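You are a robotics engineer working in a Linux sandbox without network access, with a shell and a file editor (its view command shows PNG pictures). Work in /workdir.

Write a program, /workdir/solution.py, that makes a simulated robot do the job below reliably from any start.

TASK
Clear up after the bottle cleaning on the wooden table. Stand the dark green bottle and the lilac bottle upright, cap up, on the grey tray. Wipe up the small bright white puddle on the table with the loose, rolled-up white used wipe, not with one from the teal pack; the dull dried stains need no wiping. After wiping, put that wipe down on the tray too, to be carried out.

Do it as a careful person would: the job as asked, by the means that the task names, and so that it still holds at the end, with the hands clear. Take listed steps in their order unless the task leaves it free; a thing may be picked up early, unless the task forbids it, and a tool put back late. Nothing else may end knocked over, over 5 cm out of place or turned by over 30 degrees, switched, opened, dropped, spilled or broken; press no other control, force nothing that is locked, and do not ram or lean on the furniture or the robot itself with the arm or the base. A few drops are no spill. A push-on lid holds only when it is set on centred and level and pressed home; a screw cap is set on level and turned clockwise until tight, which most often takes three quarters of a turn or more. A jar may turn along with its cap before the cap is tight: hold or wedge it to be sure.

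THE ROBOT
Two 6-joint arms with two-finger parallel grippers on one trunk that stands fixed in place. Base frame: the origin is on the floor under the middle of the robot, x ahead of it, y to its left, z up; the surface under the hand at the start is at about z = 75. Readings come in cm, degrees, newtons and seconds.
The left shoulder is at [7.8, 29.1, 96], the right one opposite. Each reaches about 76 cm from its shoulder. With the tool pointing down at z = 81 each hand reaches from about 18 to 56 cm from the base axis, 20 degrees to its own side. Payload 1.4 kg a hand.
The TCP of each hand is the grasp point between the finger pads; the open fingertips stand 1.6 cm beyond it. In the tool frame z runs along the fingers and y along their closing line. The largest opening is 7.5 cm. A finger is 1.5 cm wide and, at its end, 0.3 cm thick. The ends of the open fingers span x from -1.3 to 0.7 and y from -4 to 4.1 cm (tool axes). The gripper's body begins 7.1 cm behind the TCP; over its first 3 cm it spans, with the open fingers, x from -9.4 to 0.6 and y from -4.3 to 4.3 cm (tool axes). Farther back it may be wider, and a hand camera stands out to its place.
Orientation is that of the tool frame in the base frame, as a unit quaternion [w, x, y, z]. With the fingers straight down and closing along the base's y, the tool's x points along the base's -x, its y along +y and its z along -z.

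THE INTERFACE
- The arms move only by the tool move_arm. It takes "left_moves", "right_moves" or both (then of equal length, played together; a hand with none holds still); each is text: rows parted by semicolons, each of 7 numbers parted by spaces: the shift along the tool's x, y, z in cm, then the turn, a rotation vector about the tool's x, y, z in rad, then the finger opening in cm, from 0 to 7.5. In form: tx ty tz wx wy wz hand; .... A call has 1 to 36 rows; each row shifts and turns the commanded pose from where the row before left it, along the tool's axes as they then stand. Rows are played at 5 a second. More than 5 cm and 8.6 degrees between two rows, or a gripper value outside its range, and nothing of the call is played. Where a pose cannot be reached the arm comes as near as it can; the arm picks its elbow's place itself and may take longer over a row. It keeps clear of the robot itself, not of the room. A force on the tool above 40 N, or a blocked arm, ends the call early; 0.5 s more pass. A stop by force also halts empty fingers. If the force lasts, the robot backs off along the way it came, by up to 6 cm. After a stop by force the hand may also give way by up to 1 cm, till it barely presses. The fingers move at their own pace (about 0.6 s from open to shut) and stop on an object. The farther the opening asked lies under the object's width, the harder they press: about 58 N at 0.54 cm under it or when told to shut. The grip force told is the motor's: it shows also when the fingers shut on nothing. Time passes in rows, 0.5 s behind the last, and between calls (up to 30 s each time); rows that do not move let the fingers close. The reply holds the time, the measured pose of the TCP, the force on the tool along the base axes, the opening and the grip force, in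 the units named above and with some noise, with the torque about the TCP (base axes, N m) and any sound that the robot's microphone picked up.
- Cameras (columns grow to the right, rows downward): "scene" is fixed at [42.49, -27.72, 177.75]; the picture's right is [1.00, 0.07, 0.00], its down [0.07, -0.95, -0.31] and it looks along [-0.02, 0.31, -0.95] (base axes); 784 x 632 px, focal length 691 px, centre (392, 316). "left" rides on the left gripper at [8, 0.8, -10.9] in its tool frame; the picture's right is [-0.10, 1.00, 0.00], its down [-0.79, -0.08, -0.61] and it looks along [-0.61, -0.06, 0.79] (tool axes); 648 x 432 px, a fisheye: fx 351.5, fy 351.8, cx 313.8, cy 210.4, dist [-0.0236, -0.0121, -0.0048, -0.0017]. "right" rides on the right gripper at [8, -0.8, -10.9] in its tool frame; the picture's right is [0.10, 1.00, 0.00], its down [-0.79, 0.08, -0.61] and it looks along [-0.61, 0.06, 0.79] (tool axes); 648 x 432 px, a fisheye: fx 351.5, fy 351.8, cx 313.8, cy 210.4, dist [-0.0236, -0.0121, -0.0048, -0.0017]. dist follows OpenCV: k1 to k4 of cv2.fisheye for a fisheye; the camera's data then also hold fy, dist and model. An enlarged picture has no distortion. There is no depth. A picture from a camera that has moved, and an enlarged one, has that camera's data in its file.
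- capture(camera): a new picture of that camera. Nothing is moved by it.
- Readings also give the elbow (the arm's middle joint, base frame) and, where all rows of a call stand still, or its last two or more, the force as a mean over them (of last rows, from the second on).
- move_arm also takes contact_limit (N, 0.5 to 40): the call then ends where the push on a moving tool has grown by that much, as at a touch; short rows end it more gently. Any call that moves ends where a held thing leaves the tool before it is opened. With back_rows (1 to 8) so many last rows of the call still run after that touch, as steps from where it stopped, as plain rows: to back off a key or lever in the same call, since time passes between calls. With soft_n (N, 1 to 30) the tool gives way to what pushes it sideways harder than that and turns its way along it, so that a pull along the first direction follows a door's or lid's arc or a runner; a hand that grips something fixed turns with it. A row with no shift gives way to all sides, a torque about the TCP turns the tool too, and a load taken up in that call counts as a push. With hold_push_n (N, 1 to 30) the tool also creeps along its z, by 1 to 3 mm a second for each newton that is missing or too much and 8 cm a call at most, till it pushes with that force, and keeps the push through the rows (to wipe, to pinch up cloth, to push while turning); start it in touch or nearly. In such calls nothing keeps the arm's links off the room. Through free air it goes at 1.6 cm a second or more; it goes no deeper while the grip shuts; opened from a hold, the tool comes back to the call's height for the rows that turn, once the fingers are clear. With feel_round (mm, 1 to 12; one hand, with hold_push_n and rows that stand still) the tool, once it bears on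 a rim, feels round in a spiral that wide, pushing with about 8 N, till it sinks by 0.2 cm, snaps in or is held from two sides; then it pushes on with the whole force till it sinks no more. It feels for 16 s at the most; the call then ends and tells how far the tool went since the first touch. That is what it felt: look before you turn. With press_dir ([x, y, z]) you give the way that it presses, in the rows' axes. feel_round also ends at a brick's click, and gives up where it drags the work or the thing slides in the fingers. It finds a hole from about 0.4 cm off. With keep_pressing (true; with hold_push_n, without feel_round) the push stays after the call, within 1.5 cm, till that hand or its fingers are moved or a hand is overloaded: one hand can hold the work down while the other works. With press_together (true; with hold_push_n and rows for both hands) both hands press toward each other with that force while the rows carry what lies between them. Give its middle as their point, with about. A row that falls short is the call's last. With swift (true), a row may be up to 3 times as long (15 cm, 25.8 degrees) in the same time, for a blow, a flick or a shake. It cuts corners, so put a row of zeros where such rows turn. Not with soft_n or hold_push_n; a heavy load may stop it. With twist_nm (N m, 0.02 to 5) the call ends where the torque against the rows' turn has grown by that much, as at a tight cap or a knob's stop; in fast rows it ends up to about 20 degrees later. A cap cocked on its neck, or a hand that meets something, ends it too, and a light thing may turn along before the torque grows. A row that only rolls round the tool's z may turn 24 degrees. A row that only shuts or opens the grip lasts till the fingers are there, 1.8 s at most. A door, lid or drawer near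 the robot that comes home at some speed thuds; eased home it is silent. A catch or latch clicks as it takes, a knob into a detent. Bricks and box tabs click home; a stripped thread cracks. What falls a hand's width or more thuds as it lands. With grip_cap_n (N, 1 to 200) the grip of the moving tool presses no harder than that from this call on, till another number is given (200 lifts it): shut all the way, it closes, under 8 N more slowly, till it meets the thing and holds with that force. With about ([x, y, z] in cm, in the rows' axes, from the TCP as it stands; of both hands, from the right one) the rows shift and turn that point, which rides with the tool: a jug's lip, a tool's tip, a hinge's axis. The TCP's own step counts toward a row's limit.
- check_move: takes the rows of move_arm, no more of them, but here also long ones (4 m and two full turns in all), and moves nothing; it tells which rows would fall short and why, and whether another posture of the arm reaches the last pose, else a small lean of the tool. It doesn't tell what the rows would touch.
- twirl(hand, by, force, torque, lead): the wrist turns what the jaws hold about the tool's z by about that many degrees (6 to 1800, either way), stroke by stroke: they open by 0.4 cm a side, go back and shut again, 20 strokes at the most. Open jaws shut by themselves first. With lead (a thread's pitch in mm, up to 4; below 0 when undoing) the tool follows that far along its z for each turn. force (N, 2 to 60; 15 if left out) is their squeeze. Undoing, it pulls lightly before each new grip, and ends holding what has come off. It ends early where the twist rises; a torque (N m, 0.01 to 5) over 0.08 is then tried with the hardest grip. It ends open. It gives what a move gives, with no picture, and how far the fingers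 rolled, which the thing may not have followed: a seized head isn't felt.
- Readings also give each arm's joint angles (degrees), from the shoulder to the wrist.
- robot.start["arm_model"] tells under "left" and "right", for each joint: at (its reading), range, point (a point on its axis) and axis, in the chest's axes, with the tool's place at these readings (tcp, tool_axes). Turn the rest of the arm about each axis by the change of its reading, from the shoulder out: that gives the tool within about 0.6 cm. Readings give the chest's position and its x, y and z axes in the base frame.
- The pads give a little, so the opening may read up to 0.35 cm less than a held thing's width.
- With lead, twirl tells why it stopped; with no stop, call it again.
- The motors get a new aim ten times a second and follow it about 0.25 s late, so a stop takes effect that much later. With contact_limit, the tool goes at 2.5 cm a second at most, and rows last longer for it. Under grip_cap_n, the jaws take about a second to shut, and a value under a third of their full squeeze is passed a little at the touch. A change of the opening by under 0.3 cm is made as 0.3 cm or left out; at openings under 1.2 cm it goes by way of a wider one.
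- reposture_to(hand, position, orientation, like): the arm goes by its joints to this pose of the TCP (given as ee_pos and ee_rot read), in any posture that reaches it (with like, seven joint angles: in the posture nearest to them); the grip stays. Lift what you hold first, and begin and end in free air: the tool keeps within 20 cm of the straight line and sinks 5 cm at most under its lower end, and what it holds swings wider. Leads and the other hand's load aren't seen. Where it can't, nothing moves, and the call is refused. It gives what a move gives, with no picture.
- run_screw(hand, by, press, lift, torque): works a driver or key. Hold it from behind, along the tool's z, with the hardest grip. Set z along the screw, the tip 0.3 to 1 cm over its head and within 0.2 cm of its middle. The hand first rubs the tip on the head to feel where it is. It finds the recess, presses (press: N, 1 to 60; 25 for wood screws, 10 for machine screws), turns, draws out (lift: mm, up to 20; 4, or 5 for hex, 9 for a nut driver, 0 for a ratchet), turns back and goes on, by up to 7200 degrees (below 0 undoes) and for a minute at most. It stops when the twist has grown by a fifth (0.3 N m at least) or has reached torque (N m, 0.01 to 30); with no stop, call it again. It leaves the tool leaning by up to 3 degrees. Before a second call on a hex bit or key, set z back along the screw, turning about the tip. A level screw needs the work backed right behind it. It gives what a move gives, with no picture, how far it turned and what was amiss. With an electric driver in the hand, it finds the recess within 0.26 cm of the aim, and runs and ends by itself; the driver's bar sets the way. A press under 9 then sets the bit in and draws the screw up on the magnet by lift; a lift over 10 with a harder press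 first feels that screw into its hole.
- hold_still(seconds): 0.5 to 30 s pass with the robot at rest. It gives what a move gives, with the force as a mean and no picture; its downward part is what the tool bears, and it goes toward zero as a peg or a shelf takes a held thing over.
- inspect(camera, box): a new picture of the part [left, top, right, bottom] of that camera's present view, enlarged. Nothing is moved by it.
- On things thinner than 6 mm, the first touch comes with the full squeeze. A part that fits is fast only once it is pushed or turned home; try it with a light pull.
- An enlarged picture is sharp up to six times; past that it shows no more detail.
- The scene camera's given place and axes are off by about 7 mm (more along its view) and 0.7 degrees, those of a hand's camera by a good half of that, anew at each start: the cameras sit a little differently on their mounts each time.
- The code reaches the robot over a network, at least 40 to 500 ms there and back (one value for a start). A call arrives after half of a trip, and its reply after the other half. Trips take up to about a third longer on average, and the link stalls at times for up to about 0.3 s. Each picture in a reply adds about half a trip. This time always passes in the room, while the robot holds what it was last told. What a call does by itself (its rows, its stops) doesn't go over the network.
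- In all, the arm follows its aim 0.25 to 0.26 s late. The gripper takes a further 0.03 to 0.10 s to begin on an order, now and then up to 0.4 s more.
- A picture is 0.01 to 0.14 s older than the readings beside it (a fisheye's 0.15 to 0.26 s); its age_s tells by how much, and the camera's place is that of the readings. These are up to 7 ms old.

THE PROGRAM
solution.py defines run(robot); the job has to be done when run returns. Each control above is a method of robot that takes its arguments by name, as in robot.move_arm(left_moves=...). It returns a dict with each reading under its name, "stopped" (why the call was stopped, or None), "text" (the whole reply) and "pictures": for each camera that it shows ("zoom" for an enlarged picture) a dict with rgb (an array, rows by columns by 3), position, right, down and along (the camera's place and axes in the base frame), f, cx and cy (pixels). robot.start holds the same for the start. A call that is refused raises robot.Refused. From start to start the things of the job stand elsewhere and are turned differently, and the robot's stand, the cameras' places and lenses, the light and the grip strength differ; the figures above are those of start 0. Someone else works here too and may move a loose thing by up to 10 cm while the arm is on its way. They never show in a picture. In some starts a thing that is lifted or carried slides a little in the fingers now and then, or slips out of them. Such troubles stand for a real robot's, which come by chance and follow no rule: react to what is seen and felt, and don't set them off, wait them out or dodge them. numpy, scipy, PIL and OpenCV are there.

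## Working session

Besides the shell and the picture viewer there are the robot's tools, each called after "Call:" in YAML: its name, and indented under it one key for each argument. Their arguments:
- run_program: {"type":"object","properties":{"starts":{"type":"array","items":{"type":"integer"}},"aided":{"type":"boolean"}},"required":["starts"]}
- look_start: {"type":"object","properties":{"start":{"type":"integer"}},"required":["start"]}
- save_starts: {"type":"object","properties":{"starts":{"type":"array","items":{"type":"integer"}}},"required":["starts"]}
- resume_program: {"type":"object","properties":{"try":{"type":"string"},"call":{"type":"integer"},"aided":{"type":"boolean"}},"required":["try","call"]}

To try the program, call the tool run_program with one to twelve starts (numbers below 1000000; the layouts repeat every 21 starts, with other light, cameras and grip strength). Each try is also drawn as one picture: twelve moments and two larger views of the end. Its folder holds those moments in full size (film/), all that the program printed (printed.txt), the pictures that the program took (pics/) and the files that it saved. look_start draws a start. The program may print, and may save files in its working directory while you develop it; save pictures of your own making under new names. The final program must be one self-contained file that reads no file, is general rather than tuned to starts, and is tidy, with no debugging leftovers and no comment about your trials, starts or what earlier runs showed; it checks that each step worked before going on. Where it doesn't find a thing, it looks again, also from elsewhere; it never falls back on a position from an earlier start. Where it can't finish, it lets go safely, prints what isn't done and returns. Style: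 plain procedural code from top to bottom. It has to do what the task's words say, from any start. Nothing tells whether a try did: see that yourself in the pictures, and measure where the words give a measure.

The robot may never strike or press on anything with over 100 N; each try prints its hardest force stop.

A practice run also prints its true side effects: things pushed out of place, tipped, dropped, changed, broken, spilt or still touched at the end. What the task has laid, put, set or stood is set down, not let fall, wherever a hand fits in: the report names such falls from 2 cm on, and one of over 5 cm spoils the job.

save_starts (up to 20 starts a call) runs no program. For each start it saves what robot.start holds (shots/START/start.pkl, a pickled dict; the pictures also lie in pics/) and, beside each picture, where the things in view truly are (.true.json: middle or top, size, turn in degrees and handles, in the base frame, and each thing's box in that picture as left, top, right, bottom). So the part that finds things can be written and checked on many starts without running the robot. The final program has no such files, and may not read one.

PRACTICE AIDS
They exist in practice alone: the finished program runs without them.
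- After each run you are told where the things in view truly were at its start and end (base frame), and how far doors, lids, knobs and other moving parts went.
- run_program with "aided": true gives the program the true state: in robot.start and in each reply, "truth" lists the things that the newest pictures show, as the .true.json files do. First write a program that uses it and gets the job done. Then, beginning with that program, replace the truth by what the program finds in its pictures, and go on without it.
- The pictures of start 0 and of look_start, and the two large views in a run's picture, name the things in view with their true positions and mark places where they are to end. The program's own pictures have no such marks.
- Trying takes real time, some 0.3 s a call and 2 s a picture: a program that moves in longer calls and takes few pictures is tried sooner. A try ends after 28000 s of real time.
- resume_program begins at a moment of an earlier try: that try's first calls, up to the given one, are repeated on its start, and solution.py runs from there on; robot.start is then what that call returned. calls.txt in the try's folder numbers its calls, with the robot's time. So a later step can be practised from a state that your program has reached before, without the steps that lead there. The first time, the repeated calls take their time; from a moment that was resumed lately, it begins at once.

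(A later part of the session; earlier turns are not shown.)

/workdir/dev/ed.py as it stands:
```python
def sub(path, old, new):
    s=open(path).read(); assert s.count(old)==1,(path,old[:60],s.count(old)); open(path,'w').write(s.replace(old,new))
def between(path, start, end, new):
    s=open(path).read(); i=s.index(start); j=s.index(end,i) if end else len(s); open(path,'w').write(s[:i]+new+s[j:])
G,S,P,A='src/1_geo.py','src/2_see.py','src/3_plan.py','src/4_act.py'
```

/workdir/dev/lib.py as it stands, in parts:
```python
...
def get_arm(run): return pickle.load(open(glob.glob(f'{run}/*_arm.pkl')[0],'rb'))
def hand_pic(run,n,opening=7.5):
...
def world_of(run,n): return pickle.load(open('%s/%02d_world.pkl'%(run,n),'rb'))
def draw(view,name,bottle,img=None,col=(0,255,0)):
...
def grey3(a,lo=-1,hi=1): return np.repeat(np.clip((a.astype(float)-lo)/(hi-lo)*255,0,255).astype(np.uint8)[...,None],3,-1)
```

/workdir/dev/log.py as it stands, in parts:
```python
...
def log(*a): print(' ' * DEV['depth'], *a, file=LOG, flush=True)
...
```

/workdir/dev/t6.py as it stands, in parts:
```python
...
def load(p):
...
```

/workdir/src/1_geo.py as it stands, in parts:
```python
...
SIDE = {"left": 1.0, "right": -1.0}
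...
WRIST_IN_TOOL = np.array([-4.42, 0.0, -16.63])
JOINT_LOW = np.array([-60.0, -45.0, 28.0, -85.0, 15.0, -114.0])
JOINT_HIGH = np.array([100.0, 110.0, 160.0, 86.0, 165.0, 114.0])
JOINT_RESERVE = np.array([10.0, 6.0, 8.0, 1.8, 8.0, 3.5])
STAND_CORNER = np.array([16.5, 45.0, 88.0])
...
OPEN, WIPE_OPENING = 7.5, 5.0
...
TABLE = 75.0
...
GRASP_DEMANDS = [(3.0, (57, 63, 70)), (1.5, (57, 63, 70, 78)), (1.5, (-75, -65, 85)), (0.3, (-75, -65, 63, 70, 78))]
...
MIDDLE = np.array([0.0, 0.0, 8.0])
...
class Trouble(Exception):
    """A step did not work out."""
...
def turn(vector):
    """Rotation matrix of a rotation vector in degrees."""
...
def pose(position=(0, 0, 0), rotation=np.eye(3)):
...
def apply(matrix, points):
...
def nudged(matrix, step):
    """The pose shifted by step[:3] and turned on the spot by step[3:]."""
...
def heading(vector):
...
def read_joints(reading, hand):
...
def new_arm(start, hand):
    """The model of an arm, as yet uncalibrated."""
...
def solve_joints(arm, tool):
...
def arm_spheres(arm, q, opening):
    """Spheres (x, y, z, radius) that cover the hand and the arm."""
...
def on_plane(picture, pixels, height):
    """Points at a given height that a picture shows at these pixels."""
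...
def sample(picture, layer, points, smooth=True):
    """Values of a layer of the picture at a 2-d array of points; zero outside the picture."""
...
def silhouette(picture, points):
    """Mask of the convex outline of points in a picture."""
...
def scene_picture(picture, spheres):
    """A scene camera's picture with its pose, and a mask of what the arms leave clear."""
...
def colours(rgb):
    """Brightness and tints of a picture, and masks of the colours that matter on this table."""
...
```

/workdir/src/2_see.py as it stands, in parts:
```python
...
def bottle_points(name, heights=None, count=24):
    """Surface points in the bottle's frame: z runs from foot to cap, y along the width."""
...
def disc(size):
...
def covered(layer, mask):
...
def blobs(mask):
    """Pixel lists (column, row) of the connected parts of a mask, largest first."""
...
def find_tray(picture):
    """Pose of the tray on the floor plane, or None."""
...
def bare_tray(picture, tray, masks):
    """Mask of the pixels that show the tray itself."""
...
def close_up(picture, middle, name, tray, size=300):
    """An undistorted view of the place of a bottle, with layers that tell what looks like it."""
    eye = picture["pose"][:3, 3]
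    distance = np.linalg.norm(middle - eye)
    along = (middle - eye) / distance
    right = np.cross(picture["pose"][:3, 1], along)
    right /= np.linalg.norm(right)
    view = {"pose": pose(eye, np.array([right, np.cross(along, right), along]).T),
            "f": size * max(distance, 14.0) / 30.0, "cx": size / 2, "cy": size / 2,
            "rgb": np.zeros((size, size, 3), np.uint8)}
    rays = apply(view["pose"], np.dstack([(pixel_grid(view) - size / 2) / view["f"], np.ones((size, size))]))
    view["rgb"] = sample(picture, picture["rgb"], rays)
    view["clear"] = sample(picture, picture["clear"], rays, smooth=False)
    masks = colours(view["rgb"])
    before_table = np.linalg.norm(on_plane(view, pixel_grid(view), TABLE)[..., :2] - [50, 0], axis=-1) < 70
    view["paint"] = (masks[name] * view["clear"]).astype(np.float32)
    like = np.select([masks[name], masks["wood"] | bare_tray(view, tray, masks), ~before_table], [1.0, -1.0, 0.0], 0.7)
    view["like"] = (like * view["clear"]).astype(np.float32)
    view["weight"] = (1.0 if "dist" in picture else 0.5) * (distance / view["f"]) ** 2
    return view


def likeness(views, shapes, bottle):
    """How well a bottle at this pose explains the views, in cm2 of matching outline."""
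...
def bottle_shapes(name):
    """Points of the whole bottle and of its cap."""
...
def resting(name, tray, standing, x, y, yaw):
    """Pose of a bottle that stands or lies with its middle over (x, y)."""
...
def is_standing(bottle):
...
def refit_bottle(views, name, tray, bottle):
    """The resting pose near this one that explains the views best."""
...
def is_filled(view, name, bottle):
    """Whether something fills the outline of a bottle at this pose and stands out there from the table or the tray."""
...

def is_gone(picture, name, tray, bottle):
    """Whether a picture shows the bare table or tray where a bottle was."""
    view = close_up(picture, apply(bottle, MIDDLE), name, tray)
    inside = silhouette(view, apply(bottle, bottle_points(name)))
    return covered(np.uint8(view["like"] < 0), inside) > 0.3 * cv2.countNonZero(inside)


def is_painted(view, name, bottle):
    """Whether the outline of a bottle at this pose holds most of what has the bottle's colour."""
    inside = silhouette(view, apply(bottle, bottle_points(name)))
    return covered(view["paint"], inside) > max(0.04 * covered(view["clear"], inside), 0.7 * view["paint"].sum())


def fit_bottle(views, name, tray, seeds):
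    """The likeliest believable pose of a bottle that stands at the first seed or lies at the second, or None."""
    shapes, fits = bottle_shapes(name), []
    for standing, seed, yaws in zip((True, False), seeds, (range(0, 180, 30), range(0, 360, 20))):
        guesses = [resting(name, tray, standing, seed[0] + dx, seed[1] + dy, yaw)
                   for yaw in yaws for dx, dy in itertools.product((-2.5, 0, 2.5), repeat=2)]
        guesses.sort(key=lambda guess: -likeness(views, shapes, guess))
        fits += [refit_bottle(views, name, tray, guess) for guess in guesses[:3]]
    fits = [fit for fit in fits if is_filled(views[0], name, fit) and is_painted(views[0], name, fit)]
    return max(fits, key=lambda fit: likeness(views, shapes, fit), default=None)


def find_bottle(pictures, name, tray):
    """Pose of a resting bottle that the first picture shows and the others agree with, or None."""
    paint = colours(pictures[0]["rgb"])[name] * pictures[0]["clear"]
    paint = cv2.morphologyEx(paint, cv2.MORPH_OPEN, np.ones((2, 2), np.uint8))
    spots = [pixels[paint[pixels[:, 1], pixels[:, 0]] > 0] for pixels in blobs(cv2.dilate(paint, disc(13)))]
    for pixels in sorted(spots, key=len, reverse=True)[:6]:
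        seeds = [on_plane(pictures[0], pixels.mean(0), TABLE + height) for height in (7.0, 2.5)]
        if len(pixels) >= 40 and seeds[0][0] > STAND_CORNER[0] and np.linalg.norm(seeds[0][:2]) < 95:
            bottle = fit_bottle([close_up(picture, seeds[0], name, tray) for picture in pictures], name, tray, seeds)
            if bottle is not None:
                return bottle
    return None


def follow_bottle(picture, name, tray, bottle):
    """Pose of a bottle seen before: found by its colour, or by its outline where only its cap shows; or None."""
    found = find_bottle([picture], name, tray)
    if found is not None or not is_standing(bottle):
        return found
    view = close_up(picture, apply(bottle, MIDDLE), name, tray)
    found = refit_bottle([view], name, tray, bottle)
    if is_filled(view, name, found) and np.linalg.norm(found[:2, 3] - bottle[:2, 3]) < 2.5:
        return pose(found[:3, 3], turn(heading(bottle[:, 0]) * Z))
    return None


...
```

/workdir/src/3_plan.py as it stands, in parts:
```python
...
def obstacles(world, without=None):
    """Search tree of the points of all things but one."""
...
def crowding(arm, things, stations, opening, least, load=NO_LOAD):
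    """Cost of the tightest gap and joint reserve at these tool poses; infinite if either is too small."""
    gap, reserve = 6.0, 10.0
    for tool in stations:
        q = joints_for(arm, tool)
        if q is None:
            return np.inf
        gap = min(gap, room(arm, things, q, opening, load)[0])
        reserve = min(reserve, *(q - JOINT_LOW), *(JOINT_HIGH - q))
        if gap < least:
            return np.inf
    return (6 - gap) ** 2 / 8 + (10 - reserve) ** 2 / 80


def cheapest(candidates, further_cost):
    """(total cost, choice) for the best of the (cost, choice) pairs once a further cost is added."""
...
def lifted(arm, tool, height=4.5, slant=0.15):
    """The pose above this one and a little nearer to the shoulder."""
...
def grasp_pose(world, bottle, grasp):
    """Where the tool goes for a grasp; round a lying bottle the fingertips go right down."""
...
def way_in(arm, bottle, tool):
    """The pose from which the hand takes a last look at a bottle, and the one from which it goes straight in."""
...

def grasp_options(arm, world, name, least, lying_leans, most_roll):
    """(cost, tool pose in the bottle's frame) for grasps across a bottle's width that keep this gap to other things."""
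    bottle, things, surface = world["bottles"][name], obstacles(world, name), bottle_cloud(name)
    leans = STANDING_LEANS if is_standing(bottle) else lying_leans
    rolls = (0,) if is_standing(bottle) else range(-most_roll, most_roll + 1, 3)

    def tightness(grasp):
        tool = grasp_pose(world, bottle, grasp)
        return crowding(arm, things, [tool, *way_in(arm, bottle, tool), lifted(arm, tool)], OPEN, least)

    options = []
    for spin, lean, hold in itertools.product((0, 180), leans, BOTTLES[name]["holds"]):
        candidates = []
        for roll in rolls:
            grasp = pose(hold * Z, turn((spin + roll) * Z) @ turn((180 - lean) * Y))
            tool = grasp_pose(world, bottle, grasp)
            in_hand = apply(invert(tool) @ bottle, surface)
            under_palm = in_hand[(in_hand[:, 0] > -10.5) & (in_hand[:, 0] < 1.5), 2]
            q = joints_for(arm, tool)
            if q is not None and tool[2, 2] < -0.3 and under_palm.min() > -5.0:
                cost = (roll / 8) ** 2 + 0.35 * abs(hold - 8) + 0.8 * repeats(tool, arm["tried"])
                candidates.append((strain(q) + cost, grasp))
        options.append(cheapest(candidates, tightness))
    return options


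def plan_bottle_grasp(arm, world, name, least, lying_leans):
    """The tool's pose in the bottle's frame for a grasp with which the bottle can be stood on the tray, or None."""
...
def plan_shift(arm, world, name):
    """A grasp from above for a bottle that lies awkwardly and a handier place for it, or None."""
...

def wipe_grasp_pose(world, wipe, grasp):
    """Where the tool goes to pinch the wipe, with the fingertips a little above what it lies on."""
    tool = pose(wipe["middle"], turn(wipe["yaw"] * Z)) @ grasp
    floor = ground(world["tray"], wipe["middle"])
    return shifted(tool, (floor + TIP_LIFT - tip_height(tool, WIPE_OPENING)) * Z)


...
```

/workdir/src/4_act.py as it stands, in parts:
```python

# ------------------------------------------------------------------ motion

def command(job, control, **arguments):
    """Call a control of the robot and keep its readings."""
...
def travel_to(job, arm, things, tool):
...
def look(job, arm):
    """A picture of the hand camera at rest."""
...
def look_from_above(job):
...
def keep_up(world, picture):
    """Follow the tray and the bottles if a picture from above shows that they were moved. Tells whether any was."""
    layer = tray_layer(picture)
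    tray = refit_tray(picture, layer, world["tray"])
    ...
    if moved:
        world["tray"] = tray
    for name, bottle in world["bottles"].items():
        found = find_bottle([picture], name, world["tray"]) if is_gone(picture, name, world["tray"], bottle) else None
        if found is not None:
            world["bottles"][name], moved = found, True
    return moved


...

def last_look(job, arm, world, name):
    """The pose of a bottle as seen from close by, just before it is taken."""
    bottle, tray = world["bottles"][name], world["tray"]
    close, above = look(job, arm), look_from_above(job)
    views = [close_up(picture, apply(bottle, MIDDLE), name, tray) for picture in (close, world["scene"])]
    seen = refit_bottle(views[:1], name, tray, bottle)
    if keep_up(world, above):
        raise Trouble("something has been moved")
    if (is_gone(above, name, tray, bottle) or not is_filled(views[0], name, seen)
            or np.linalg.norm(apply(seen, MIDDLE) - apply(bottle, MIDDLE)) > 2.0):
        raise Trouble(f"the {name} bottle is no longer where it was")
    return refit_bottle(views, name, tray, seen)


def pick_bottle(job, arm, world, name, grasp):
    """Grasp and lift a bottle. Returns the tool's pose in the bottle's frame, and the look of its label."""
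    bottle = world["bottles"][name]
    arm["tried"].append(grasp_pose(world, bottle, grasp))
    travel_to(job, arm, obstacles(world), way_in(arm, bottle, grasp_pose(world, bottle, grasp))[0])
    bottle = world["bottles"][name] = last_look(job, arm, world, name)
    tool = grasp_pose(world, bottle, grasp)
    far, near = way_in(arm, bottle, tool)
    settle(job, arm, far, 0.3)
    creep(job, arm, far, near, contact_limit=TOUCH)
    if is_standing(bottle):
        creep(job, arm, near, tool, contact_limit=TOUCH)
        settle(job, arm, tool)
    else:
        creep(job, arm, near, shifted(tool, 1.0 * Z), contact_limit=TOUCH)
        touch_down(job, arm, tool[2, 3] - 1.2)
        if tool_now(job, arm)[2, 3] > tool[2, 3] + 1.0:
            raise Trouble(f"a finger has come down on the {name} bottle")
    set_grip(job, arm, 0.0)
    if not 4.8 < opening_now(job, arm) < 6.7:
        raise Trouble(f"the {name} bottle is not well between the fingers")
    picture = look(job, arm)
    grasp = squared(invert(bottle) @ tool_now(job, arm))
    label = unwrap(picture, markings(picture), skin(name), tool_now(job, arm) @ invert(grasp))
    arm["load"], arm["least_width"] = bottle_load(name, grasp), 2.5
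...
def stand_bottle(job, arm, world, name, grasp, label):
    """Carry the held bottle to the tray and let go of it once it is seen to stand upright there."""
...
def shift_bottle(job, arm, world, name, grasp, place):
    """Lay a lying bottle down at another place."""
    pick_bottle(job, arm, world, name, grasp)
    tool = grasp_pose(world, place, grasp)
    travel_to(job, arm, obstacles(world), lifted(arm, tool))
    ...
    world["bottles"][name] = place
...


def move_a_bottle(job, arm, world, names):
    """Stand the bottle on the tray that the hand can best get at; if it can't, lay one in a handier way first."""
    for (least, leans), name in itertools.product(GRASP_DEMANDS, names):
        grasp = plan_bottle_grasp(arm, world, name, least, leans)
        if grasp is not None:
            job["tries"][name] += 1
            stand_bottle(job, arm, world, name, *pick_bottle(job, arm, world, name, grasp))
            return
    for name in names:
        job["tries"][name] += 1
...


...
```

```bash
cd /workdir && cat > dev/t20.py <<'E'
exec(open('/workdir/dev/lib.py').read())
run='runs/016_start25'
W=world_of(run,2); sc=W['scene']; tray=W['tray']; b=W['bottles']['green']
rows=[]
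hp,_=hand_pic(run,96)
for pic in (sc,hp):
    v=close_up(pic,apply(b,MIDDLE),'green',tray)
    rows.append(np.hstack([draw(v,'green',b),np.ascontiguousarray(v['rgb'][...,::-1]),grey3(v['like']),grey3(v['paint'],0,1)]))
run='runs/016_start26'
W=world_of(run,8); sc=W['scene']; tray=W['tray']; b=world_of(run,5)['bottles']['green']
v=close_up(sc,apply(b,MIDDLE),'green',tray); f=refit_bottle([v],'green',tray,b)
print(b[:3,3],f[:3,3],is_filled(v,'green',f))
rows.append(np.hstack([draw(v,'green',f),np.ascontiguousarray(v['rgb'][...,::-1]),grey3(v['like']),grey3(v['paint'],0,1)]))
cv2.imwrite('dev/t.png',np.vstack(rows))
ims=[draw(hand_pic(run,n)[0],'green',world_of(run,w)['bottles']['green']) for n,w in ((151,8),(155,8),(160,9),(166,10))]
cv2.imwrite('dev/t2.png',np.vstack([np.hstack(ims[:2]),np.hstack(ims[2:])]))
E
python3 dev/t20.py
```

```text
[ 46.02 -28.18  75.4 ] [ 45.93 -28.04  75.4 ] False
```

View /workdir/dev/t.png

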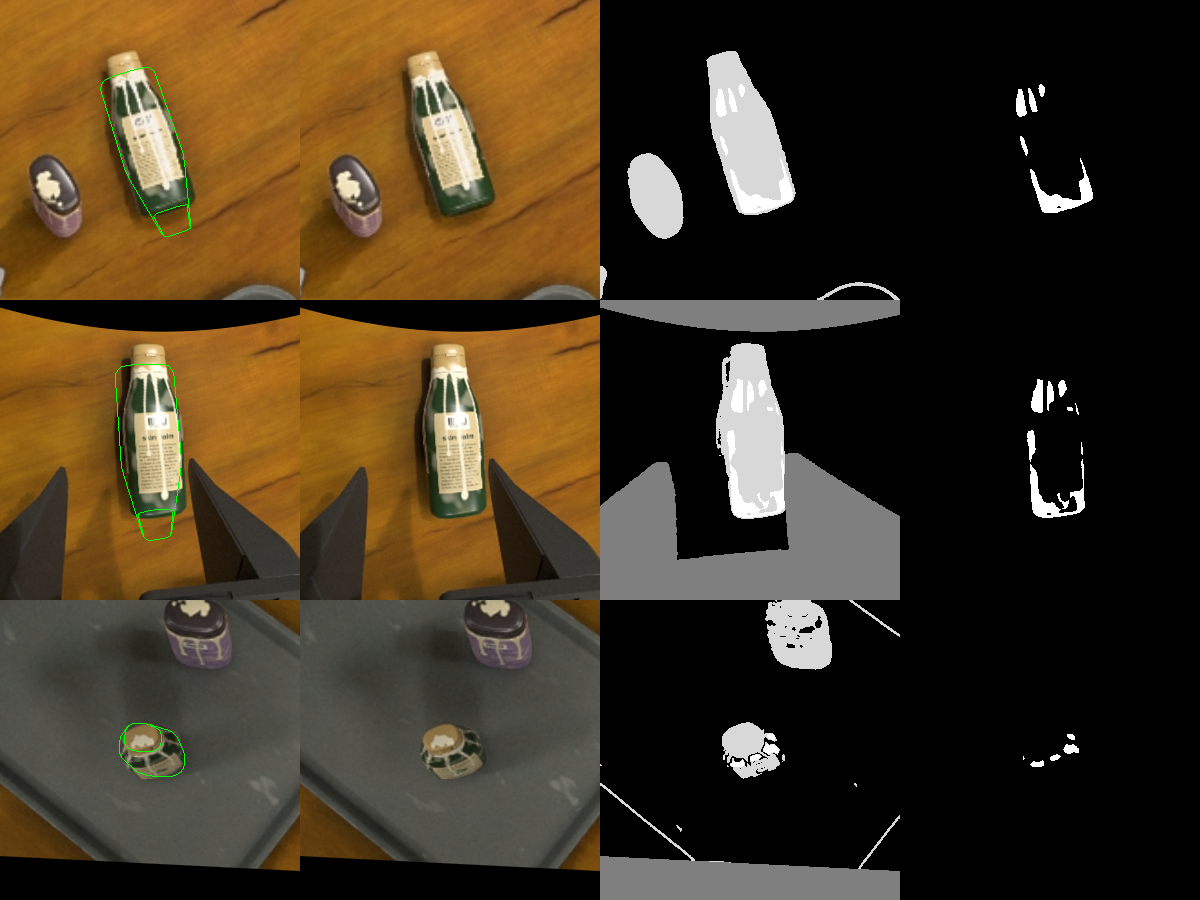

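View /workdir/dev/t2.png

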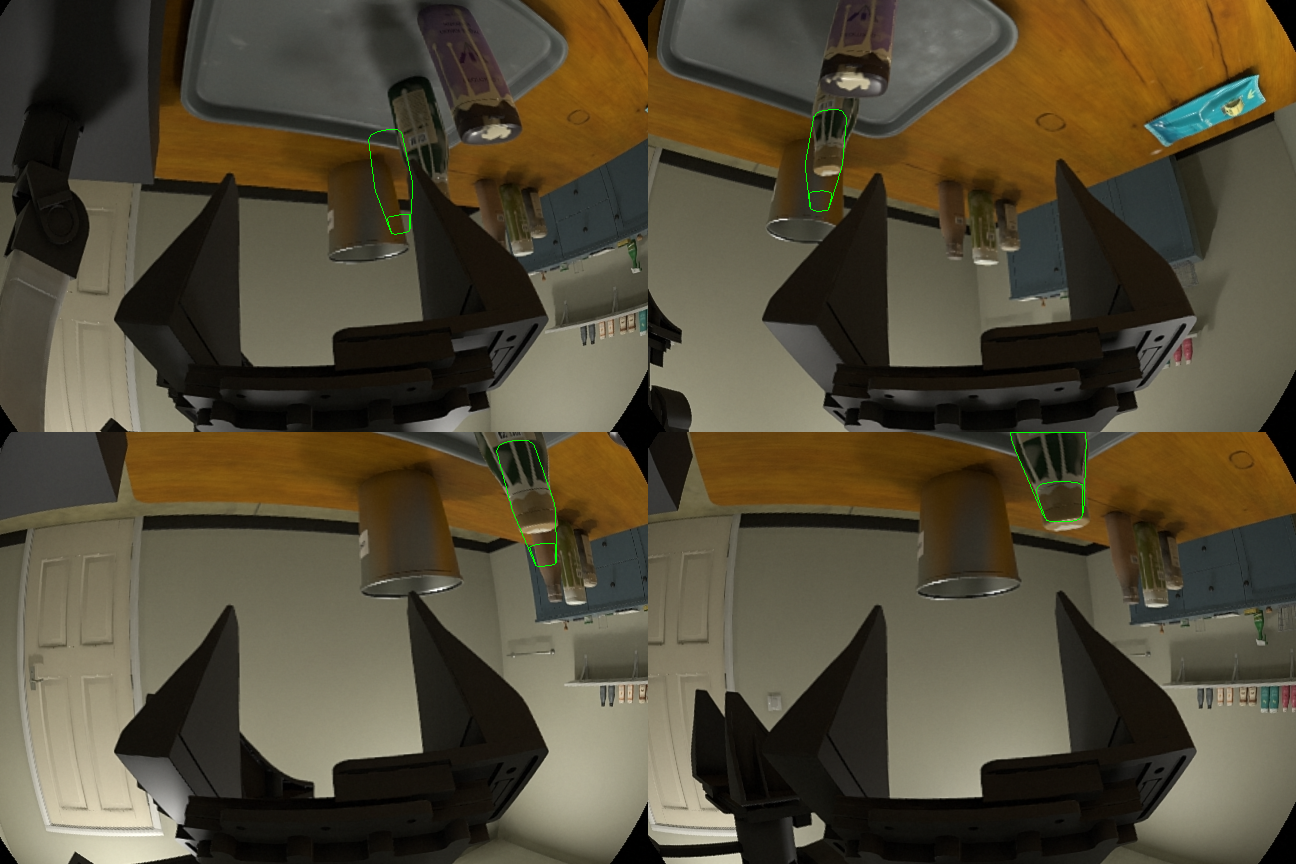

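```bash
cd /workdir && sed -n '74,96p' runs/016_start25/calls.txt | cut -c1-330; cat > dev/t21.py <<'E'
exec(open('/workdir/dev/lib.py').read())
run='runs/016_start25'; arm=get_arm(run); W=world_of(run,5)
b=W['bottles']['green']
g=plan_bottle_grasp(arm,W,'green',*GRASP_DEMANDS[0]); print(g)
print('plan',[solve_joints(arm,t) for t in (*way_in(arm,b,grasp_pose(W,b,g)),grasp_pose(W,b,g))])
b2=resting('green',W['tray'],False,*(np.array([56.29,20.83])+8*np.array([-0.2,-0.98])),heading([-0.2,-0.98]))
print('seen',[solve_joints(arm,t) for t in (*way_in(arm,b2,grasp_pose(W,b2,g)),grasp_pose(W,b2,g))])
print(way_in(arm,b2,grasp_pose(W,b2,g))[1][:3,3])
E
python3 dev/t21.py; python3 - <<'E'
import pickle
s=pickle.load(open('/workdir/shots/0/start.pkl','rb'))
for j in s['arm_model']['left']['joints'] if isinstance(s['arm_model']['left'],dict) and 'joints' in s['arm_model']['left'] else s['arm_model']['left']: print(j)
E
```

```text
74 100.4 s capture
75 104.7 s move_arm
76 105.5 s move_arm
77 106.3 s move_arm
78 107.1 s move_arm
79 107.9 s move_arm
80 109.2 s hold_still
81 109.3 s capture
82 109.4 s capture
83 110.6 s move_arm
84 111.4 s move_arm
85 112.8 s move_arm
86 114.3 s move_arm
87 115.1 s move_arm
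88 117.2 s move_arm
89 118.9 s move_arm
90 120.0 s move_arm
91 121.1 s move_arm
92 122.4 s move_arm
93 123.5 s move_arm
94 126.3 s move_arm
95 130.7 s move_arm
96 130.8 s capture
[[-0.45 -0.16  0.88  0.  ]
 [-0.07  0.99  0.14  0.  ]
 [-0.89  0.   -0.45  7.5 ]
 [ 0.    0.    0.    1.  ]]
plan [array([ 33.84,  55.95,  53.4 ,  68.29, 115.55, -65.19]), array([ 33.11,  69.36,  38.92,  68.97, 115.57, -66.02]), array([ 30.23,  71.57,  45.64,  58.48, 115.59, -69.29])]
seen [array([ 33.35,  60.62,  44.6 ,  74.1 , 115.44, -61.66]), array([ 32.65,  78.46,  20.74,  79.75, 115.48, -62.45]), array([ 29.82,  76.9 ,  34.87,  65.66, 115.58, -65.66])]
[53.54 11.19 82.58]
at
range
point
axis
slides
tcp
tool_axes
```

```bash
cd /workdir && cp -r src dev/src_v016
python3 - <<'E'
exec(open('dev/ed.py').read())
sub(S,'''    like = np.select([masks[name], masks["wood"] | bare_tray(view, tray, masks), ~before_table], [1.0, -1.0, 0.0], 0.7)
''','''    bare = cv2.morphologyEx(np.uint8(masks["wood"] | bare_tray(view, tray, masks)), cv2.MORPH_OPEN, disc(7))
    like = np.select([masks[name], bare > 0, ~before_table], [1.0, -1.0, 0.0], 0.7)
''')
between(S,'def is_gone(','def is_painted(','''def is_gone(view, name, bottle):
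    """Whether a view shows the bare table or tray where a bottle is meant to be."""
    inside = silhouette(view, apply(bottle, bottle_points(name)))
    return covered(np.uint8(view["like"] < 0), inside) > 0.3 * cv2.countNonZero(inside)


''')
between(S,'def fit_bottle(','def follow_bottle(','''def fit_bottle(views, name, tray, seeds):
    """The likeliest believable pose of a bottle whose colour is at one of the seeds, the lowest first; or None."""
    def score(bottle):
        return likeness(views, shapes, bottle)

    shapes = bottle_shapes(name)
    standing = [resting(name, tray, True, x + dx, y + dy, yaw) for x, y, _ in seeds
                for yaw in range(0, 180, 45) for dx, dy in itertools.product((-2, 0, 2), repeat=2)]
    lying = [resting(name, tray, False, *apply(pose(seeds[0], turn(yaw * Z)), [dx, dy, 0])[:2], yaw)
             for yaw in range(0, 360, 20) for dx in (-6, -3, 0, 3, 6) for dy in (-1, 1)]
    fits = [refit_bottle(views, name, tray, guess)
            for guesses in (standing, lying) for guess in sorted(guesses, key=score)[-3:]]
    end_for_end = max(fits[3:], key=score) @ pose(2 * MIDDLE, turn(180 * X))
    fits.append(refit_bottle(views, name, tray, end_for_end))
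    return max((fit for fit in fits if is_filled(views[0], name, fit) and is_painted(views[0], name, fit)
                and not any(is_gone(view, name, fit) for view in views)), key=score, default=None)


def find_bottle(pictures, name, tray):
    """Pose of a resting bottle that the first picture shows and the others agree with, or None."""
    paint = colours(pictures[0]["rgb"])[name] * pictures[0]["clear"]
    paint = cv2.morphologyEx(paint, cv2.MORPH_OPEN, np.ones((2, 2), np.uint8))
    spots = [pixels[paint[pixels[:, 1], pixels[:, 0]] > 0] for pixels in blobs(cv2.dilate(paint, disc(13)))]
    for pixels in sorted(spots, key=len, reverse=True)[:6]:
        seeds = [on_plane(pictures[0], pixels.mean(0), TABLE + height) for height in (3.0, 7.0, 11.0)]
        if len(pixels) >= 40 and seeds[1][0] > STAND_CORNER[0] and np.linalg.norm(seeds[1][:2]) < 95:
            bottle = fit_bottle([close_up(picture, seeds[1], name, tray) for picture in pictures], name, tray, seeds)
            if bottle is not None:
                return bottle
    return None


''')
E
cat > dev/t22.py <<'E'
# regression on saved starts: bottle place and cap direction against the truth
exec(open('/workdir/dev/lib.py').read())
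import time
res=[];t0=time.time()
for s in range(int(sys.argv[1]),int(sys.argv[2])):
    st=pickle.load(open(f'shots/{s}/start.pkl','rb')); arms={h:new_arm(st,h) for h in SIDE}
    sc=scene_picture(st['pictures']['scene'],np.vstack([arm_spheres(a,read_joints(st,h),7.5) for h,a in arms.items()]))
    T={t['name']:t for t in (lambda j:j if isinstance(j,list) else j['things'])(json.load(open(glob.glob(f'shots/{s}/pics/*scene.true.json')[0])))}
    tray=find_tray(sc)
    if tray is None: print(s,'no tray'); tray=pose([40,-20,0])
    off=None
    for name,k in (('green','dark green bottle'),('lilac','lilac bottle')):
        b=find_bottle([sc],name,tray)
        if k not in T: print(s,name,'not in truth',None if b is None else apply(b,MIDDLE)); continue
        c=np.array(T[k]['centre'])
        vis=sample(sc,sc['clear'],c[None,None],smooth=False)[0,0]
        if b is None: print(s,name,'NONE',c,'visible',vis); continue
        e=apply(b,MIDDLE)[:2]-c[:2]
        ang=0
        if name=='green': ang=(heading(b[:3,2])-(T[k]['yaw']-90 if 'yaw' in T[k] else 76)+180)%360-180
        if np.linalg.norm(e)>3.3 or abs(ang)>6 or is_standing(b)!=(name=='lilac'): print(s,name,'BAD',e,ang,is_standing(b))
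print('done %.0fs'%(time.time()-t0))
E
ls shots/0 shots/0/pics; head -c 700 shots/0/pics/*scene.true.json
```

```text
shots/0:
pics
start.pkl

shots/0/pics:
000_left.json
000_left.png
000_left.true.json
000_right.json
000_right.png
000_right.true.json
000_scene.json
000_scene.png
000_scene.true.json
{"time_s": 0.0, "things": [{"name": "dark green bottle", "centre": [57.3, 14.1, 77.0], "size": [6.0, 3.9, 16.0], "yaw": 166.0, "tilt": 90, "foot_top_z": [75.0, 79.0], "box": [468, 224, 523, 323]}, {"name": "tray", "top": [45.1, -17.4, 75.4], "size": [37.0, 26.0], "yaw": -174.0}, {"name": "lilac bottle", "centre": [48.8, 26.8, 82.3], "size": [6.0, 3.5, 14.6], "yaw": 83.0, "tilt": 0, "foot_top_z": [75.0, 89.6], "box": [437, 150, 467, 216]}, {"name": "used wet wipe", "centre": [32.0, 20.2, 75.9], "corners": [[27.2, 23.2, 76.1], [26.4, 21.0, 75.9], [35.7, 17.3, 75.9], [36.6, 20.0, 75.4]], "top_z": 77.0, "own_corners": [[27.1, 21.9, 76.6], [28.8, 20.8, 76.5], [29.5, 22.0, 75.1], [27.2, 23.1, 75.4
```

Call:
save_starts:
  starts: [40,41,42,43,44,45,46,47,48,49,50,51,52,53,54,55,56,57,58,59]

```text
shots/40: start.pkl, pics/000_scene.true.json, pics/000_right.true.json, pics/000_left.true.json
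shots/41: start.pkl, pics/000_scene.true.json, pics/000_right.true.json, pics/000_left.true.json
shots/42: start.pkl, pics/000_scene.true.json, pics/000_right.true.json, pics/000_left.true.json
shots/43: start.pkl, pics/000_scene.true.json, pics/000_right.true.json, pics/000_left.true.json
shots/44: start.pkl, pics/000_scene.true.json, pics/000_right.true.json, pics/000_left.true.json
shots/45: start.pkl, pics/000_scene.true.json, pics/000_right.true.json, pics/000_left.true.json
shots/46: start.pkl, pics/000_scene.true.json, pics/000_right.true.json, pics/000_left.true.json
shots/47: start.pkl, pics/000_scene.true.json, pics/000_right.true.json, pics/000_left.true.json
shots/48: start.pkl, pics/000_scene.true.json, pics/000_right.true.json, pics/000_left.true.json
shots/49: start.pkl, pics/000_scene.true.json, pics/000_right.true.json, pics/000_left.true.json
shots/50: start.pkl, pics/000_scene.true.json, pics/000_right.true.json, pics/000_left.true.json
shots/51: start.pkl, pics/000_scene.true.json, pics/000_right.true.json, pics/000_left.true.json
shots/52: start.pkl, pics/000_scene.true.json, pics/000_right.true.json, pics/000_left.true.json
shots/53: start.pkl, pics/000_scene.true.json, pics/000_right.true.json, pics/000_left.true.json
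shots/54: start.pkl, pics/000_scene.true.json, pics/000_right.true.json, pics/000_left.true.json
shots/55: start.pkl, pics/000_scene.true.json, pics/000_right.true.json, pics/000_left.true.json
shots/56: start.pkl, pics/000_scene.true.json, pics/000_right.true.json, pics/000_left.true.json
shots/57: start.pkl, pics/000_scene.true.json, pics/000_right.true.json, pics/000_left.true.json
shots/58: start.pkl, pics/000_scene.true.json, pics/000_right.true.json, pics/000_left.true.json
shots/59: start.pkl, pics/000_scene.true.json, pics/000_right.true.json, pics/000_left.true.json
```

Call:
save_starts:
  starts: [60,61,62,63,64,65,66,67,68,69,70,71,72,73,74,75,76,77,78,79]

```text
shots/60: start.pkl, pics/000_scene.true.json, pics/000_right.true.json, pics/000_left.true.json
shots/61: start.pkl, pics/000_scene.true.json, pics/000_right.true.json, pics/000_left.true.json
shots/62: start.pkl, pics/000_scene.true.json, pics/000_right.true.json, pics/000_left.true.json
shots/63: start.pkl, pics/000_scene.true.json, pics/000_right.true.json, pics/000_left.true.json
shots/64: start.pkl, pics/000_scene.true.json, pics/000_right.true.json, pics/000_left.true.json
shots/65: start.pkl, pics/000_scene.true.json, pics/000_right.true.json, pics/000_left.true.json
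shots/66: start.pkl, pics/000_scene.true.json, pics/000_right.true.json, pics/000_left.true.json
shots/67: start.pkl, pics/000_scene.true.json, pics/000_right.true.json, pics/000_left.true.json
shots/68: start.pkl, pics/000_scene.true.json, pics/000_right.true.json, pics/000_left.true.json
shots/69: start.pkl, pics/000_scene.true.json, pics/000_right.true.json, pics/000_left.true.json
shots/70: start.pkl, pics/000_scene.true.json, pics/000_right.true.json, pics/000_left.true.json
shots/71: start.pkl, pics/000_scene.true.json, pics/000_right.true.json, pics/000_left.true.json
shots/72: start.pkl, pics/000_scene.true.json, pics/000_right.true.json, pics/000_left.true.json
shots/73: start.pkl, pics/000_scene.true.json, pics/000_right.true.json, pics/000_left.true.json
shots/74: start.pkl, pics/000_scene.true.json, pics/000_right.true.json, pics/000_left.true.json
shots/75: start.pkl, pics/000_scene.true.json, pics/000_right.true.json, pics/000_left.true.json
shots/76: start.pkl, pics/000_scene.true.json, pics/000_right.true.json, pics/000_left.true.json
shots/77: start.pkl, pics/000_scene.true.json, pics/000_right.true.json, pics/000_left.true.json
shots/78: start.pkl, pics/000_scene.true.json, pics/000_right.true.json, pics/000_left.true.json
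shots/79: start.pkl, pics/000_scene.true.json, pics/000_right.true.json, pics/000_left.true.json
```

Call:
save_starts:
  starts: [80,81,82,83,84,85,86,87,88,89,90,91,92,93,94,95,96,97,98,99]

```text
shots/80: start.pkl, pics/000_scene.true.json, pics/000_right.true.json, pics/000_left.true.json
shots/81: start.pkl, pics/000_scene.true.json, pics/000_right.true.json, pics/000_left.true.json
shots/82: start.pkl, pics/000_scene.true.json, pics/000_right.true.json, pics/000_left.true.json
shots/83: start.pkl, pics/000_scene.true.json, pics/000_right.true.json, pics/000_left.true.json
shots/84: start.pkl, pics/000_scene.true.json, pics/000_right.true.json, pics/000_left.true.json
shots/85: start.pkl, pics/000_scene.true.json, pics/000_right.true.json, pics/000_left.true.json
shots/86: start.pkl, pics/000_scene.true.json, pics/000_right.true.json, pics/000_left.true.json
shots/87: start.pkl, pics/000_scene.true.json, pics/000_right.true.json, pics/000_left.true.json
shots/88: start.pkl, pics/000_scene.true.json, pics/000_right.true.json, pics/000_left.true.json
shots/89: start.pkl, pics/000_scene.true.json, pics/000_right.true.json, pics/000_left.true.json
shots/90: start.pkl, pics/000_scene.true.json, pics/000_right.true.json, pics/000_left.true.json
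shots/91: start.pkl, pics/000_scene.true.json, pics/000_right.true.json, pics/000_left.true.json
shots/92: start.pkl, pics/000_scene.true.json, pics/000_right.true.json, pics/000_left.true.json
shots/93: start.pkl, pics/000_scene.true.json, pics/000_right.true.json, pics/000_left.true.json
shots/94: start.pkl, pics/000_scene.true.json, pics/000_right.true.json, pics/000_left.true.json
shots/95: start.pkl, pics/000_scene.true.json, pics/000_right.true.json, pics/000_left.true.json
shots/96: start.pkl, pics/000_scene.true.json, pics/000_right.true.json, pics/000_left.true.json
shots/97: start.pkl, pics/000_scene.true.json, pics/000_right.true.json, pics/000_left.true.json
shots/98: start.pkl, pics/000_scene.true.json, pics/000_right.true.json, pics/000_left.true.json
shots/99: start.pkl, pics/000_scene.true.json, pics/000_right.true.json, pics/000_left.true.json
```

```bash
cd /workdir && python3 - <<'E'
exec(open('dev/ed.py').read())
sub(G,'JOINT_LOW = np.array([-60.0, -45.0, 28.0,','JOINT_LOW = np.array([-60.0, -45.0, 33.0,')
sub(G,'JOINT_RESERVE = np.array([10.0, 6.0, 8.0,','JOINT_RESERVE = np.array([10.0, 6.0, 6.0,')
sub(P,'''        reserve = min(reserve, *(q - JOINT_LOW), *(JOINT_HIGH - q))
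''','''        reserve = min(reserve, *(q - JOINT_LOW), *(JOINT_HIGH - q), (q - JOINT_LOW)[2] / 2)
''')
sub(P,'''def grasp_options(arm''','''def grasp_crowding(arm, world, things, bottle, grasp, least):
    """Crowding along the hand's way to a bottle and away with it."""
    tool = grasp_pose(world, bottle, grasp)
    return crowding(arm, things, [tool, *way_in(arm, bottle, tool), lifted(arm, tool)], OPEN, least)


def grasp_options(arm''')
sub(P,'''    rolls = (0,) if is_standing(bottle) else range(-most_roll, most_roll + 1, 3)

    def tightness(grasp):
        tool = grasp_pose(world, bottle, grasp)
        return crowding(arm, things, [tool, *way_in(arm, bottle, tool), lifted(arm, tool)], OPEN, least)

    options = []
''','''    rolls = (0,) if is_standing(bottle) else range(-most_roll, most_roll + 1, 3)
    options = []
''')
sub(P,'''        options.append(cheapest(candidates, tightness))
''','''        options.append(cheapest(candidates, lambda grasp: grasp_crowding(arm, world, things, bottle, grasp, least)))
''')
sub(P,'''def wipe_grasp_pose(''','''def plan_bottle_move(arm, world, names):
    """The bottle that the hand can best get at, the grasp, and a place to lay it first if it can't be stood at once."""
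    for (least, leans), name in itertools.product(GRASP_DEMANDS, names):
        grasp = plan_bottle_grasp(arm, world, name, least, leans)
        if grasp is not None:
            return name, grasp, None
    for name in names:
        shift = plan_shift(arm, world, name)
        if shift:
            return name, *shift
    return None


def wipe_grasp_pose(''')
sub(A,'''        found = find_bottle([picture], name, world["tray"]) if is_gone(picture, name, world["tray"], bottle) else None
        if found is not None:
            world["bottles"][name], moved = found, True
''','''        if is_gone(close_up(picture, apply(bottle, MIDDLE), name, world["tray"]), name, bottle):
            found = find_bottle([picture], name, world["tray"])
            if found is not None:
                world["bottles"][name], moved = found, True
''')
between(A,'def last_look(','    far, near = way_in','''def last_look(job, arm, world, name):
    """The pose of a bottle as seen from close by, just before it is taken."""
    bottle, tray = world["bottles"][name], world["tray"]
    pictures = [look(job, arm), world["scene"], look_from_above(job)]
    close, earlier, above = (close_up(picture, apply(bottle, MIDDLE), name, tray) for picture in pictures)
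    seen = refit_bottle([close], name, tray, bottle)
    if keep_up(world, pictures[2]):
        raise Trouble("something has been moved")
    if (is_gone(above, name, bottle) or not is_filled(close, name, seen)
            or np.linalg.norm(apply(seen, MIDDLE) - apply(bottle, MIDDLE)) > 2.0):
        raise Trouble(f"the {name} bottle is no longer where it was")
    return refit_bottle([close, earlier], name, tray, seen)


def approach_bottle(job, arm, world, names):
    """Bring the hand before one of the bottles. Returns a move that is still possible after a last look at it."""
    for _ in range(3):
        move = plan_bottle_move(arm, world, names)
        if move is None:
            break
        name, grasp, _ = move
        job["tries"][name] += 1
        tool = grasp_pose(world, world["bottles"][name], grasp)
        arm["tried"].append(tool)
        travel_to(job, arm, obstacles(world), way_in(arm, world["bottles"][name], tool)[0])
        world["bottles"][name] = last_look(job, arm, world, name)
        if grasp_crowding(arm, world, obstacles(world, name), world["bottles"][name], grasp, 0.0) < np.inf:
            return move
    for name in names:
        job["tries"][name] += 1
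    raise Trouble("no grasp is found for the " + " or ".join(names) + " bottle")


def pick_bottle(job, arm, world, name, grasp):
    """Grasp and lift a bottle. Returns the tool's pose in the bottle's frame, and the look of its label."""
    bottle = world["bottles"][name]
    tool = grasp_pose(world, bottle, grasp)
''')
sub(A,'''    """Lay a lying bottle down at another place."""
    pick_bottle(job, arm, world, name, grasp)
''','''    """Lay the held bottle down at another place."""
''')
between(A,'def move_a_bottle(','\n\n# ------','''def move_a_bottle(job, arm, world, names):
    """Stand one of the bottles on the tray, or, if that can't be done at once, lay it in a handier way."""
    name, grasp, place = approach_bottle(job, arm, world, names)
    held, label = pick_bottle(job, arm, world, name, grasp)
    if place is None:
        stand_bottle(job, arm, world, name, held, label)
    else:
        shift_bottle(job, arm, world, name, grasp, place)
''')
E
sed -n '/^def approach_bottle/,/^def stand_bottle/p' src/4_act.py | tail -36; (python3 dev/t22.py 0 50 > /tmp/a.txt 2>&1 &  python3 dev/t22.py 50 100 > /tmp/b.txt 2>&1; wait); cat /tmp/a.txt /tmp/b.txt
```

```text
        if grasp_crowding(arm, world, obstacles(world, name), world["bottles"][name], grasp, 0.0) < np.inf:
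            return move
    for name in names:
        job["tries"][name] += 1
    raise Trouble("no grasp is found for the " + " or ".join(names) + " bottle")


def pick_bottle(job, arm, world, name, grasp):
    """Grasp and lift a bottle. Returns the tool's pose in the bottle's frame, and the look of its label."""
    bottle = world["bottles"][name]
    tool = grasp_pose(world, bottle, grasp)
    far, near = way_in(arm, bottle, tool)
    settle(job, arm, far, 0.3)
    creep(job, arm, far, near, contact_limit=TOUCH)
    if is_standing(bottle):
        creep(job, arm, near, tool, contact_limit=TOUCH)
        settle(job, arm, tool)
    else:
        creep(job, arm, near, shifted(tool, 1.0 * Z), contact_limit=TOUCH)
        touch_down(job, arm, tool[2, 3] - 1.2)
        if tool_now(job, arm)[2, 3] > tool[2, 3] + 1.0:
            raise Trouble(f"a finger has come down on the {name} bottle")
    set_grip(job, arm, 0.0)
    if not 4.8 < opening_now(job, arm) < 6.7:
        raise Trouble(f"the {name} bottle is not well between the fingers")
    picture = look(job, arm)
    grasp = squared(invert(bottle) @ tool_now(job, arm))
    label = unwrap(picture, markings(picture), skin(name), tool_now(job, arm) @ invert(grasp))
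    arm["load"], arm["least_width"] = bottle_load(name, grasp), 2.5
    del world["bottles"][name]
    keep_up(world, look_from_above(job))
    slide(job, arm, lifted(arm, tool_now(job, arm)), 1.0)
    return grasp, label


def stand_bottle(job, arm, world, name, grasp, label):
7 lilac NONE [42.4 31.9 82.3] visible 0
8 lilac NONE [39.5 32.6 82.3] visible 0
16 lilac NONE [37.9 29.5 82.3] visible 1
25 lilac NONE [45.7 12.6 82.3] visible 0
29 lilac NONE [39.5 32.6 82.3] visible 0
30 lilac NONE [47.  15.  82.3] visible 1
done 37s
67 lilac NONE [45.7 12.6 82.3] visible 1
done 40s
```

```bash
cd /workdir && grep -h 'keep_up' runs/016_*/log.txt | awk '{print $3}' | sort | uniq -c; grep -c 'follow_bottle .* None' runs/016_*/log.txt | tr '\n' ' '; cat > dev/t23.py <<'E'
# follow_bottle on every saved world: known pose = the pose that this world ended up with, jittered
exec(open('/workdir/dev/lib.py').read())
rng=np.random.default_rng(0); n=0; tiles=[]; stats=[]
for run in sorted(sum([glob.glob('runs/%s_start*'%r) for r in sys.argv[1:]],[])):
    L=open(run+'/log.txt').read(); T=[eval(l.split('TRUE')[1]) for l in L.split('\n') if 'TRUE' in l]
    for f,t in zip(sorted(glob.glob(run+'/*world.pkl')),T):
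        W=pickle.load(open(f,'rb')); t={a[:5]:(b,c) for a,b,c in t}
        for name,k in (('green','dark '),('lilac','lilac')):
            b=W['bottles'].get(name)
            if b is None or np.linalg.norm(apply(b,MIDDLE)[:2]-t[k][0][:2])>3.5: continue
            r=follow_bottle(W['scene'],name,W['tray'],nudged(b,[*rng.normal(0,.4,2),0,0,0,0])); n+=1
            if r is None or np.linalg.norm(apply(r,MIDDLE)-apply(b,MIDDLE))>1.2 or is_standing(r)!=is_standing(b) or r[:3,2]@b[:3,2]<0.9:
                print(f,name,None if r is None else apply(r,MIDDLE),apply(b,MIDDLE))
                v=close_up(W['scene'],apply(b,MIDDLE),name,W['tray']); tiles.append(np.vstack([draw(v,name,b if r is None else r),grey3(v['like'])])[:,50:250])
print(n)
if tiles: cv2.imwrite('dev/t.png',np.hstack(tiles[:8]))
E
python3 dev/t23.py 014 015 016
```

```text
     74 False
runs/016_start16/log.txt:3 runs/016_start17/log.txt:3 runs/016_start18/log.txt:3 runs/016_start20/log.txt:3 runs/016_start24/log.txt:3 runs/016_start25/log.txt:4 runs/016_start26/log.txt:4 runs/016_start27/log.txt:3 runs/016_start28/log.txt:3 runs/016_start29/log.txt:3 runs/016_start30/log.txt:2 runs/016_start31/log.txt:3 runs/014_start1/08_world.pkl green [ 53.51 -16.73  83.4 ] [ 53.46 -15.43  83.4 ]
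runs/014_start1/08_world.pkl lilac None [ 38.66 -11.88  83.4 ]
runs/014_start1/09_world.pkl green [ 53.46 -16.68  83.4 ] [ 53.5  -15.44  83.4 ]
runs/014_start1/09_world.pkl lilac None [ 38.66 -11.87  83.4 ]
runs/014_start10/05_world.pkl lilac None [ 43.78 -14.16  83.4 ]
runs/014_start10/08_world.pkl green None [ 32.21 -25.54  83.4 ]
runs/014_start10/08_world.pkl lilac None [ 43.93 -14.12  83.4 ]
runs/014_start10/09_world.pkl green None [ 32.21 -25.4   83.4 ]
runs/014_start10/09_world.pkl lilac None [ 43.85 -14.18  83.4 ]
runs/014_start11/08_world.pkl lilac None [ 38.16 -29.83  83.4 ]
runs/014_start11/09_world.pkl lilac None [ 38.38 -29.9   83.4 ]
runs/014_start5/05_world.pkl green None [ 41.85 -32.66  83.4 ]
runs/014_start5/06_world.pkl green None [ 41.91 -32.55  83.4 ]
runs/014_start5/09_world.pkl green None [ 41.88 -32.57  83.4 ]
runs/014_start5/10_world.pkl green None [ 41.79 -32.59  83.4 ]
runs/015_start12/05_world.pkl green None [ 49.99 -21.57  83.4 ]
runs/015_start12/08_world.pkl green None [ 50.13 -21.52  83.4 ]
runs/015_start16/08_world.pkl green None [63.77 -4.55 83.4 ]
runs/015_start17/09_world.pkl green None [ 36.66 -15.41  83.4 ]
runs/015_start17/09_world.pkl lilac None [49.46 -5.6  83.4 ]
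runs/015_start19/05_world.pkl green None [ 56.59 -15.67  83.4 ]
runs/015_start19/08_world.pkl green None [ 56.65 -15.64  83.4 ]
runs/015_start19/08_world.pkl lilac None [52.56 -3.24 83.4 ]
runs/015_start22/05_world.pkl green None [ 54.16 -16.04  83.4 ]
runs/015_start22/08_world.pkl green None [ 54.16 -16.01  83.4 ]
runs/015_start7/05_world.pkl green None [ 47.26 -20.31  83.4 ]
runs/015_start7/08_world.pkl green None [ 47.31 -20.36  83.4 ]
runs/015_start7/08_world.pkl lilac None [ 32.36 -20.7   83.4 ]
runs/016_start16/08_world.pkl green None [63.47 -4.26 83.4 ]
runs/016_start17/05_world.pkl lilac None [ 54.48 -12.33  83.4 ]
runs/016_start17/08_world.pkl green None [ 42.73 -17.07  83.4 ]
runs/016_start17/08_world.pkl lilac None [ 54.53 -12.17  83.4 ]
runs/016_start24/05_world.pkl lilac None [49.49 -1.47 83.4 ]
runs/016_start24/08_world.pkl green None [ 37.76 -13.5   83.4 ]
runs/016_start24/08_world.pkl lilac None [49.51 -1.4  83.4 ]
runs/016_start25/02_world.pkl green [54.86 14.6  76.99] [54.36 12.79 76.99]
runs/016_start25/05_world.pkl green [54.87 14.6  76.99] [54.39 12.84 76.99]
runs/016_start25/05_world.pkl lilac None [ 43.14 -13.84  83.4 ]
runs/016_start25/06_world.pkl lilac None [ 43.15 -13.78  83.4 ]
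runs/016_start25/09_world.pkl green None [ 31.96 -27.59  83.4 ]
runs/016_start25/09_world.pkl lilac None [ 43.1  -13.77  83.4 ]
runs/016_start26/05_world.pkl green None [ 46.02 -28.18  83.4 ]
runs/016_start28/08_world.pkl green None [ 53.97 -14.83  83.4 ]
runs/016_start28/08_world.pkl lilac None [ 35.46 -21.38  83.4 ]
runs/016_start31/05_world.pkl green None [ 47.42 -19.65  83.4 ]
runs/016_start31/08_world.pkl green None [ 47.43 -19.65  83.4 ]
221
```

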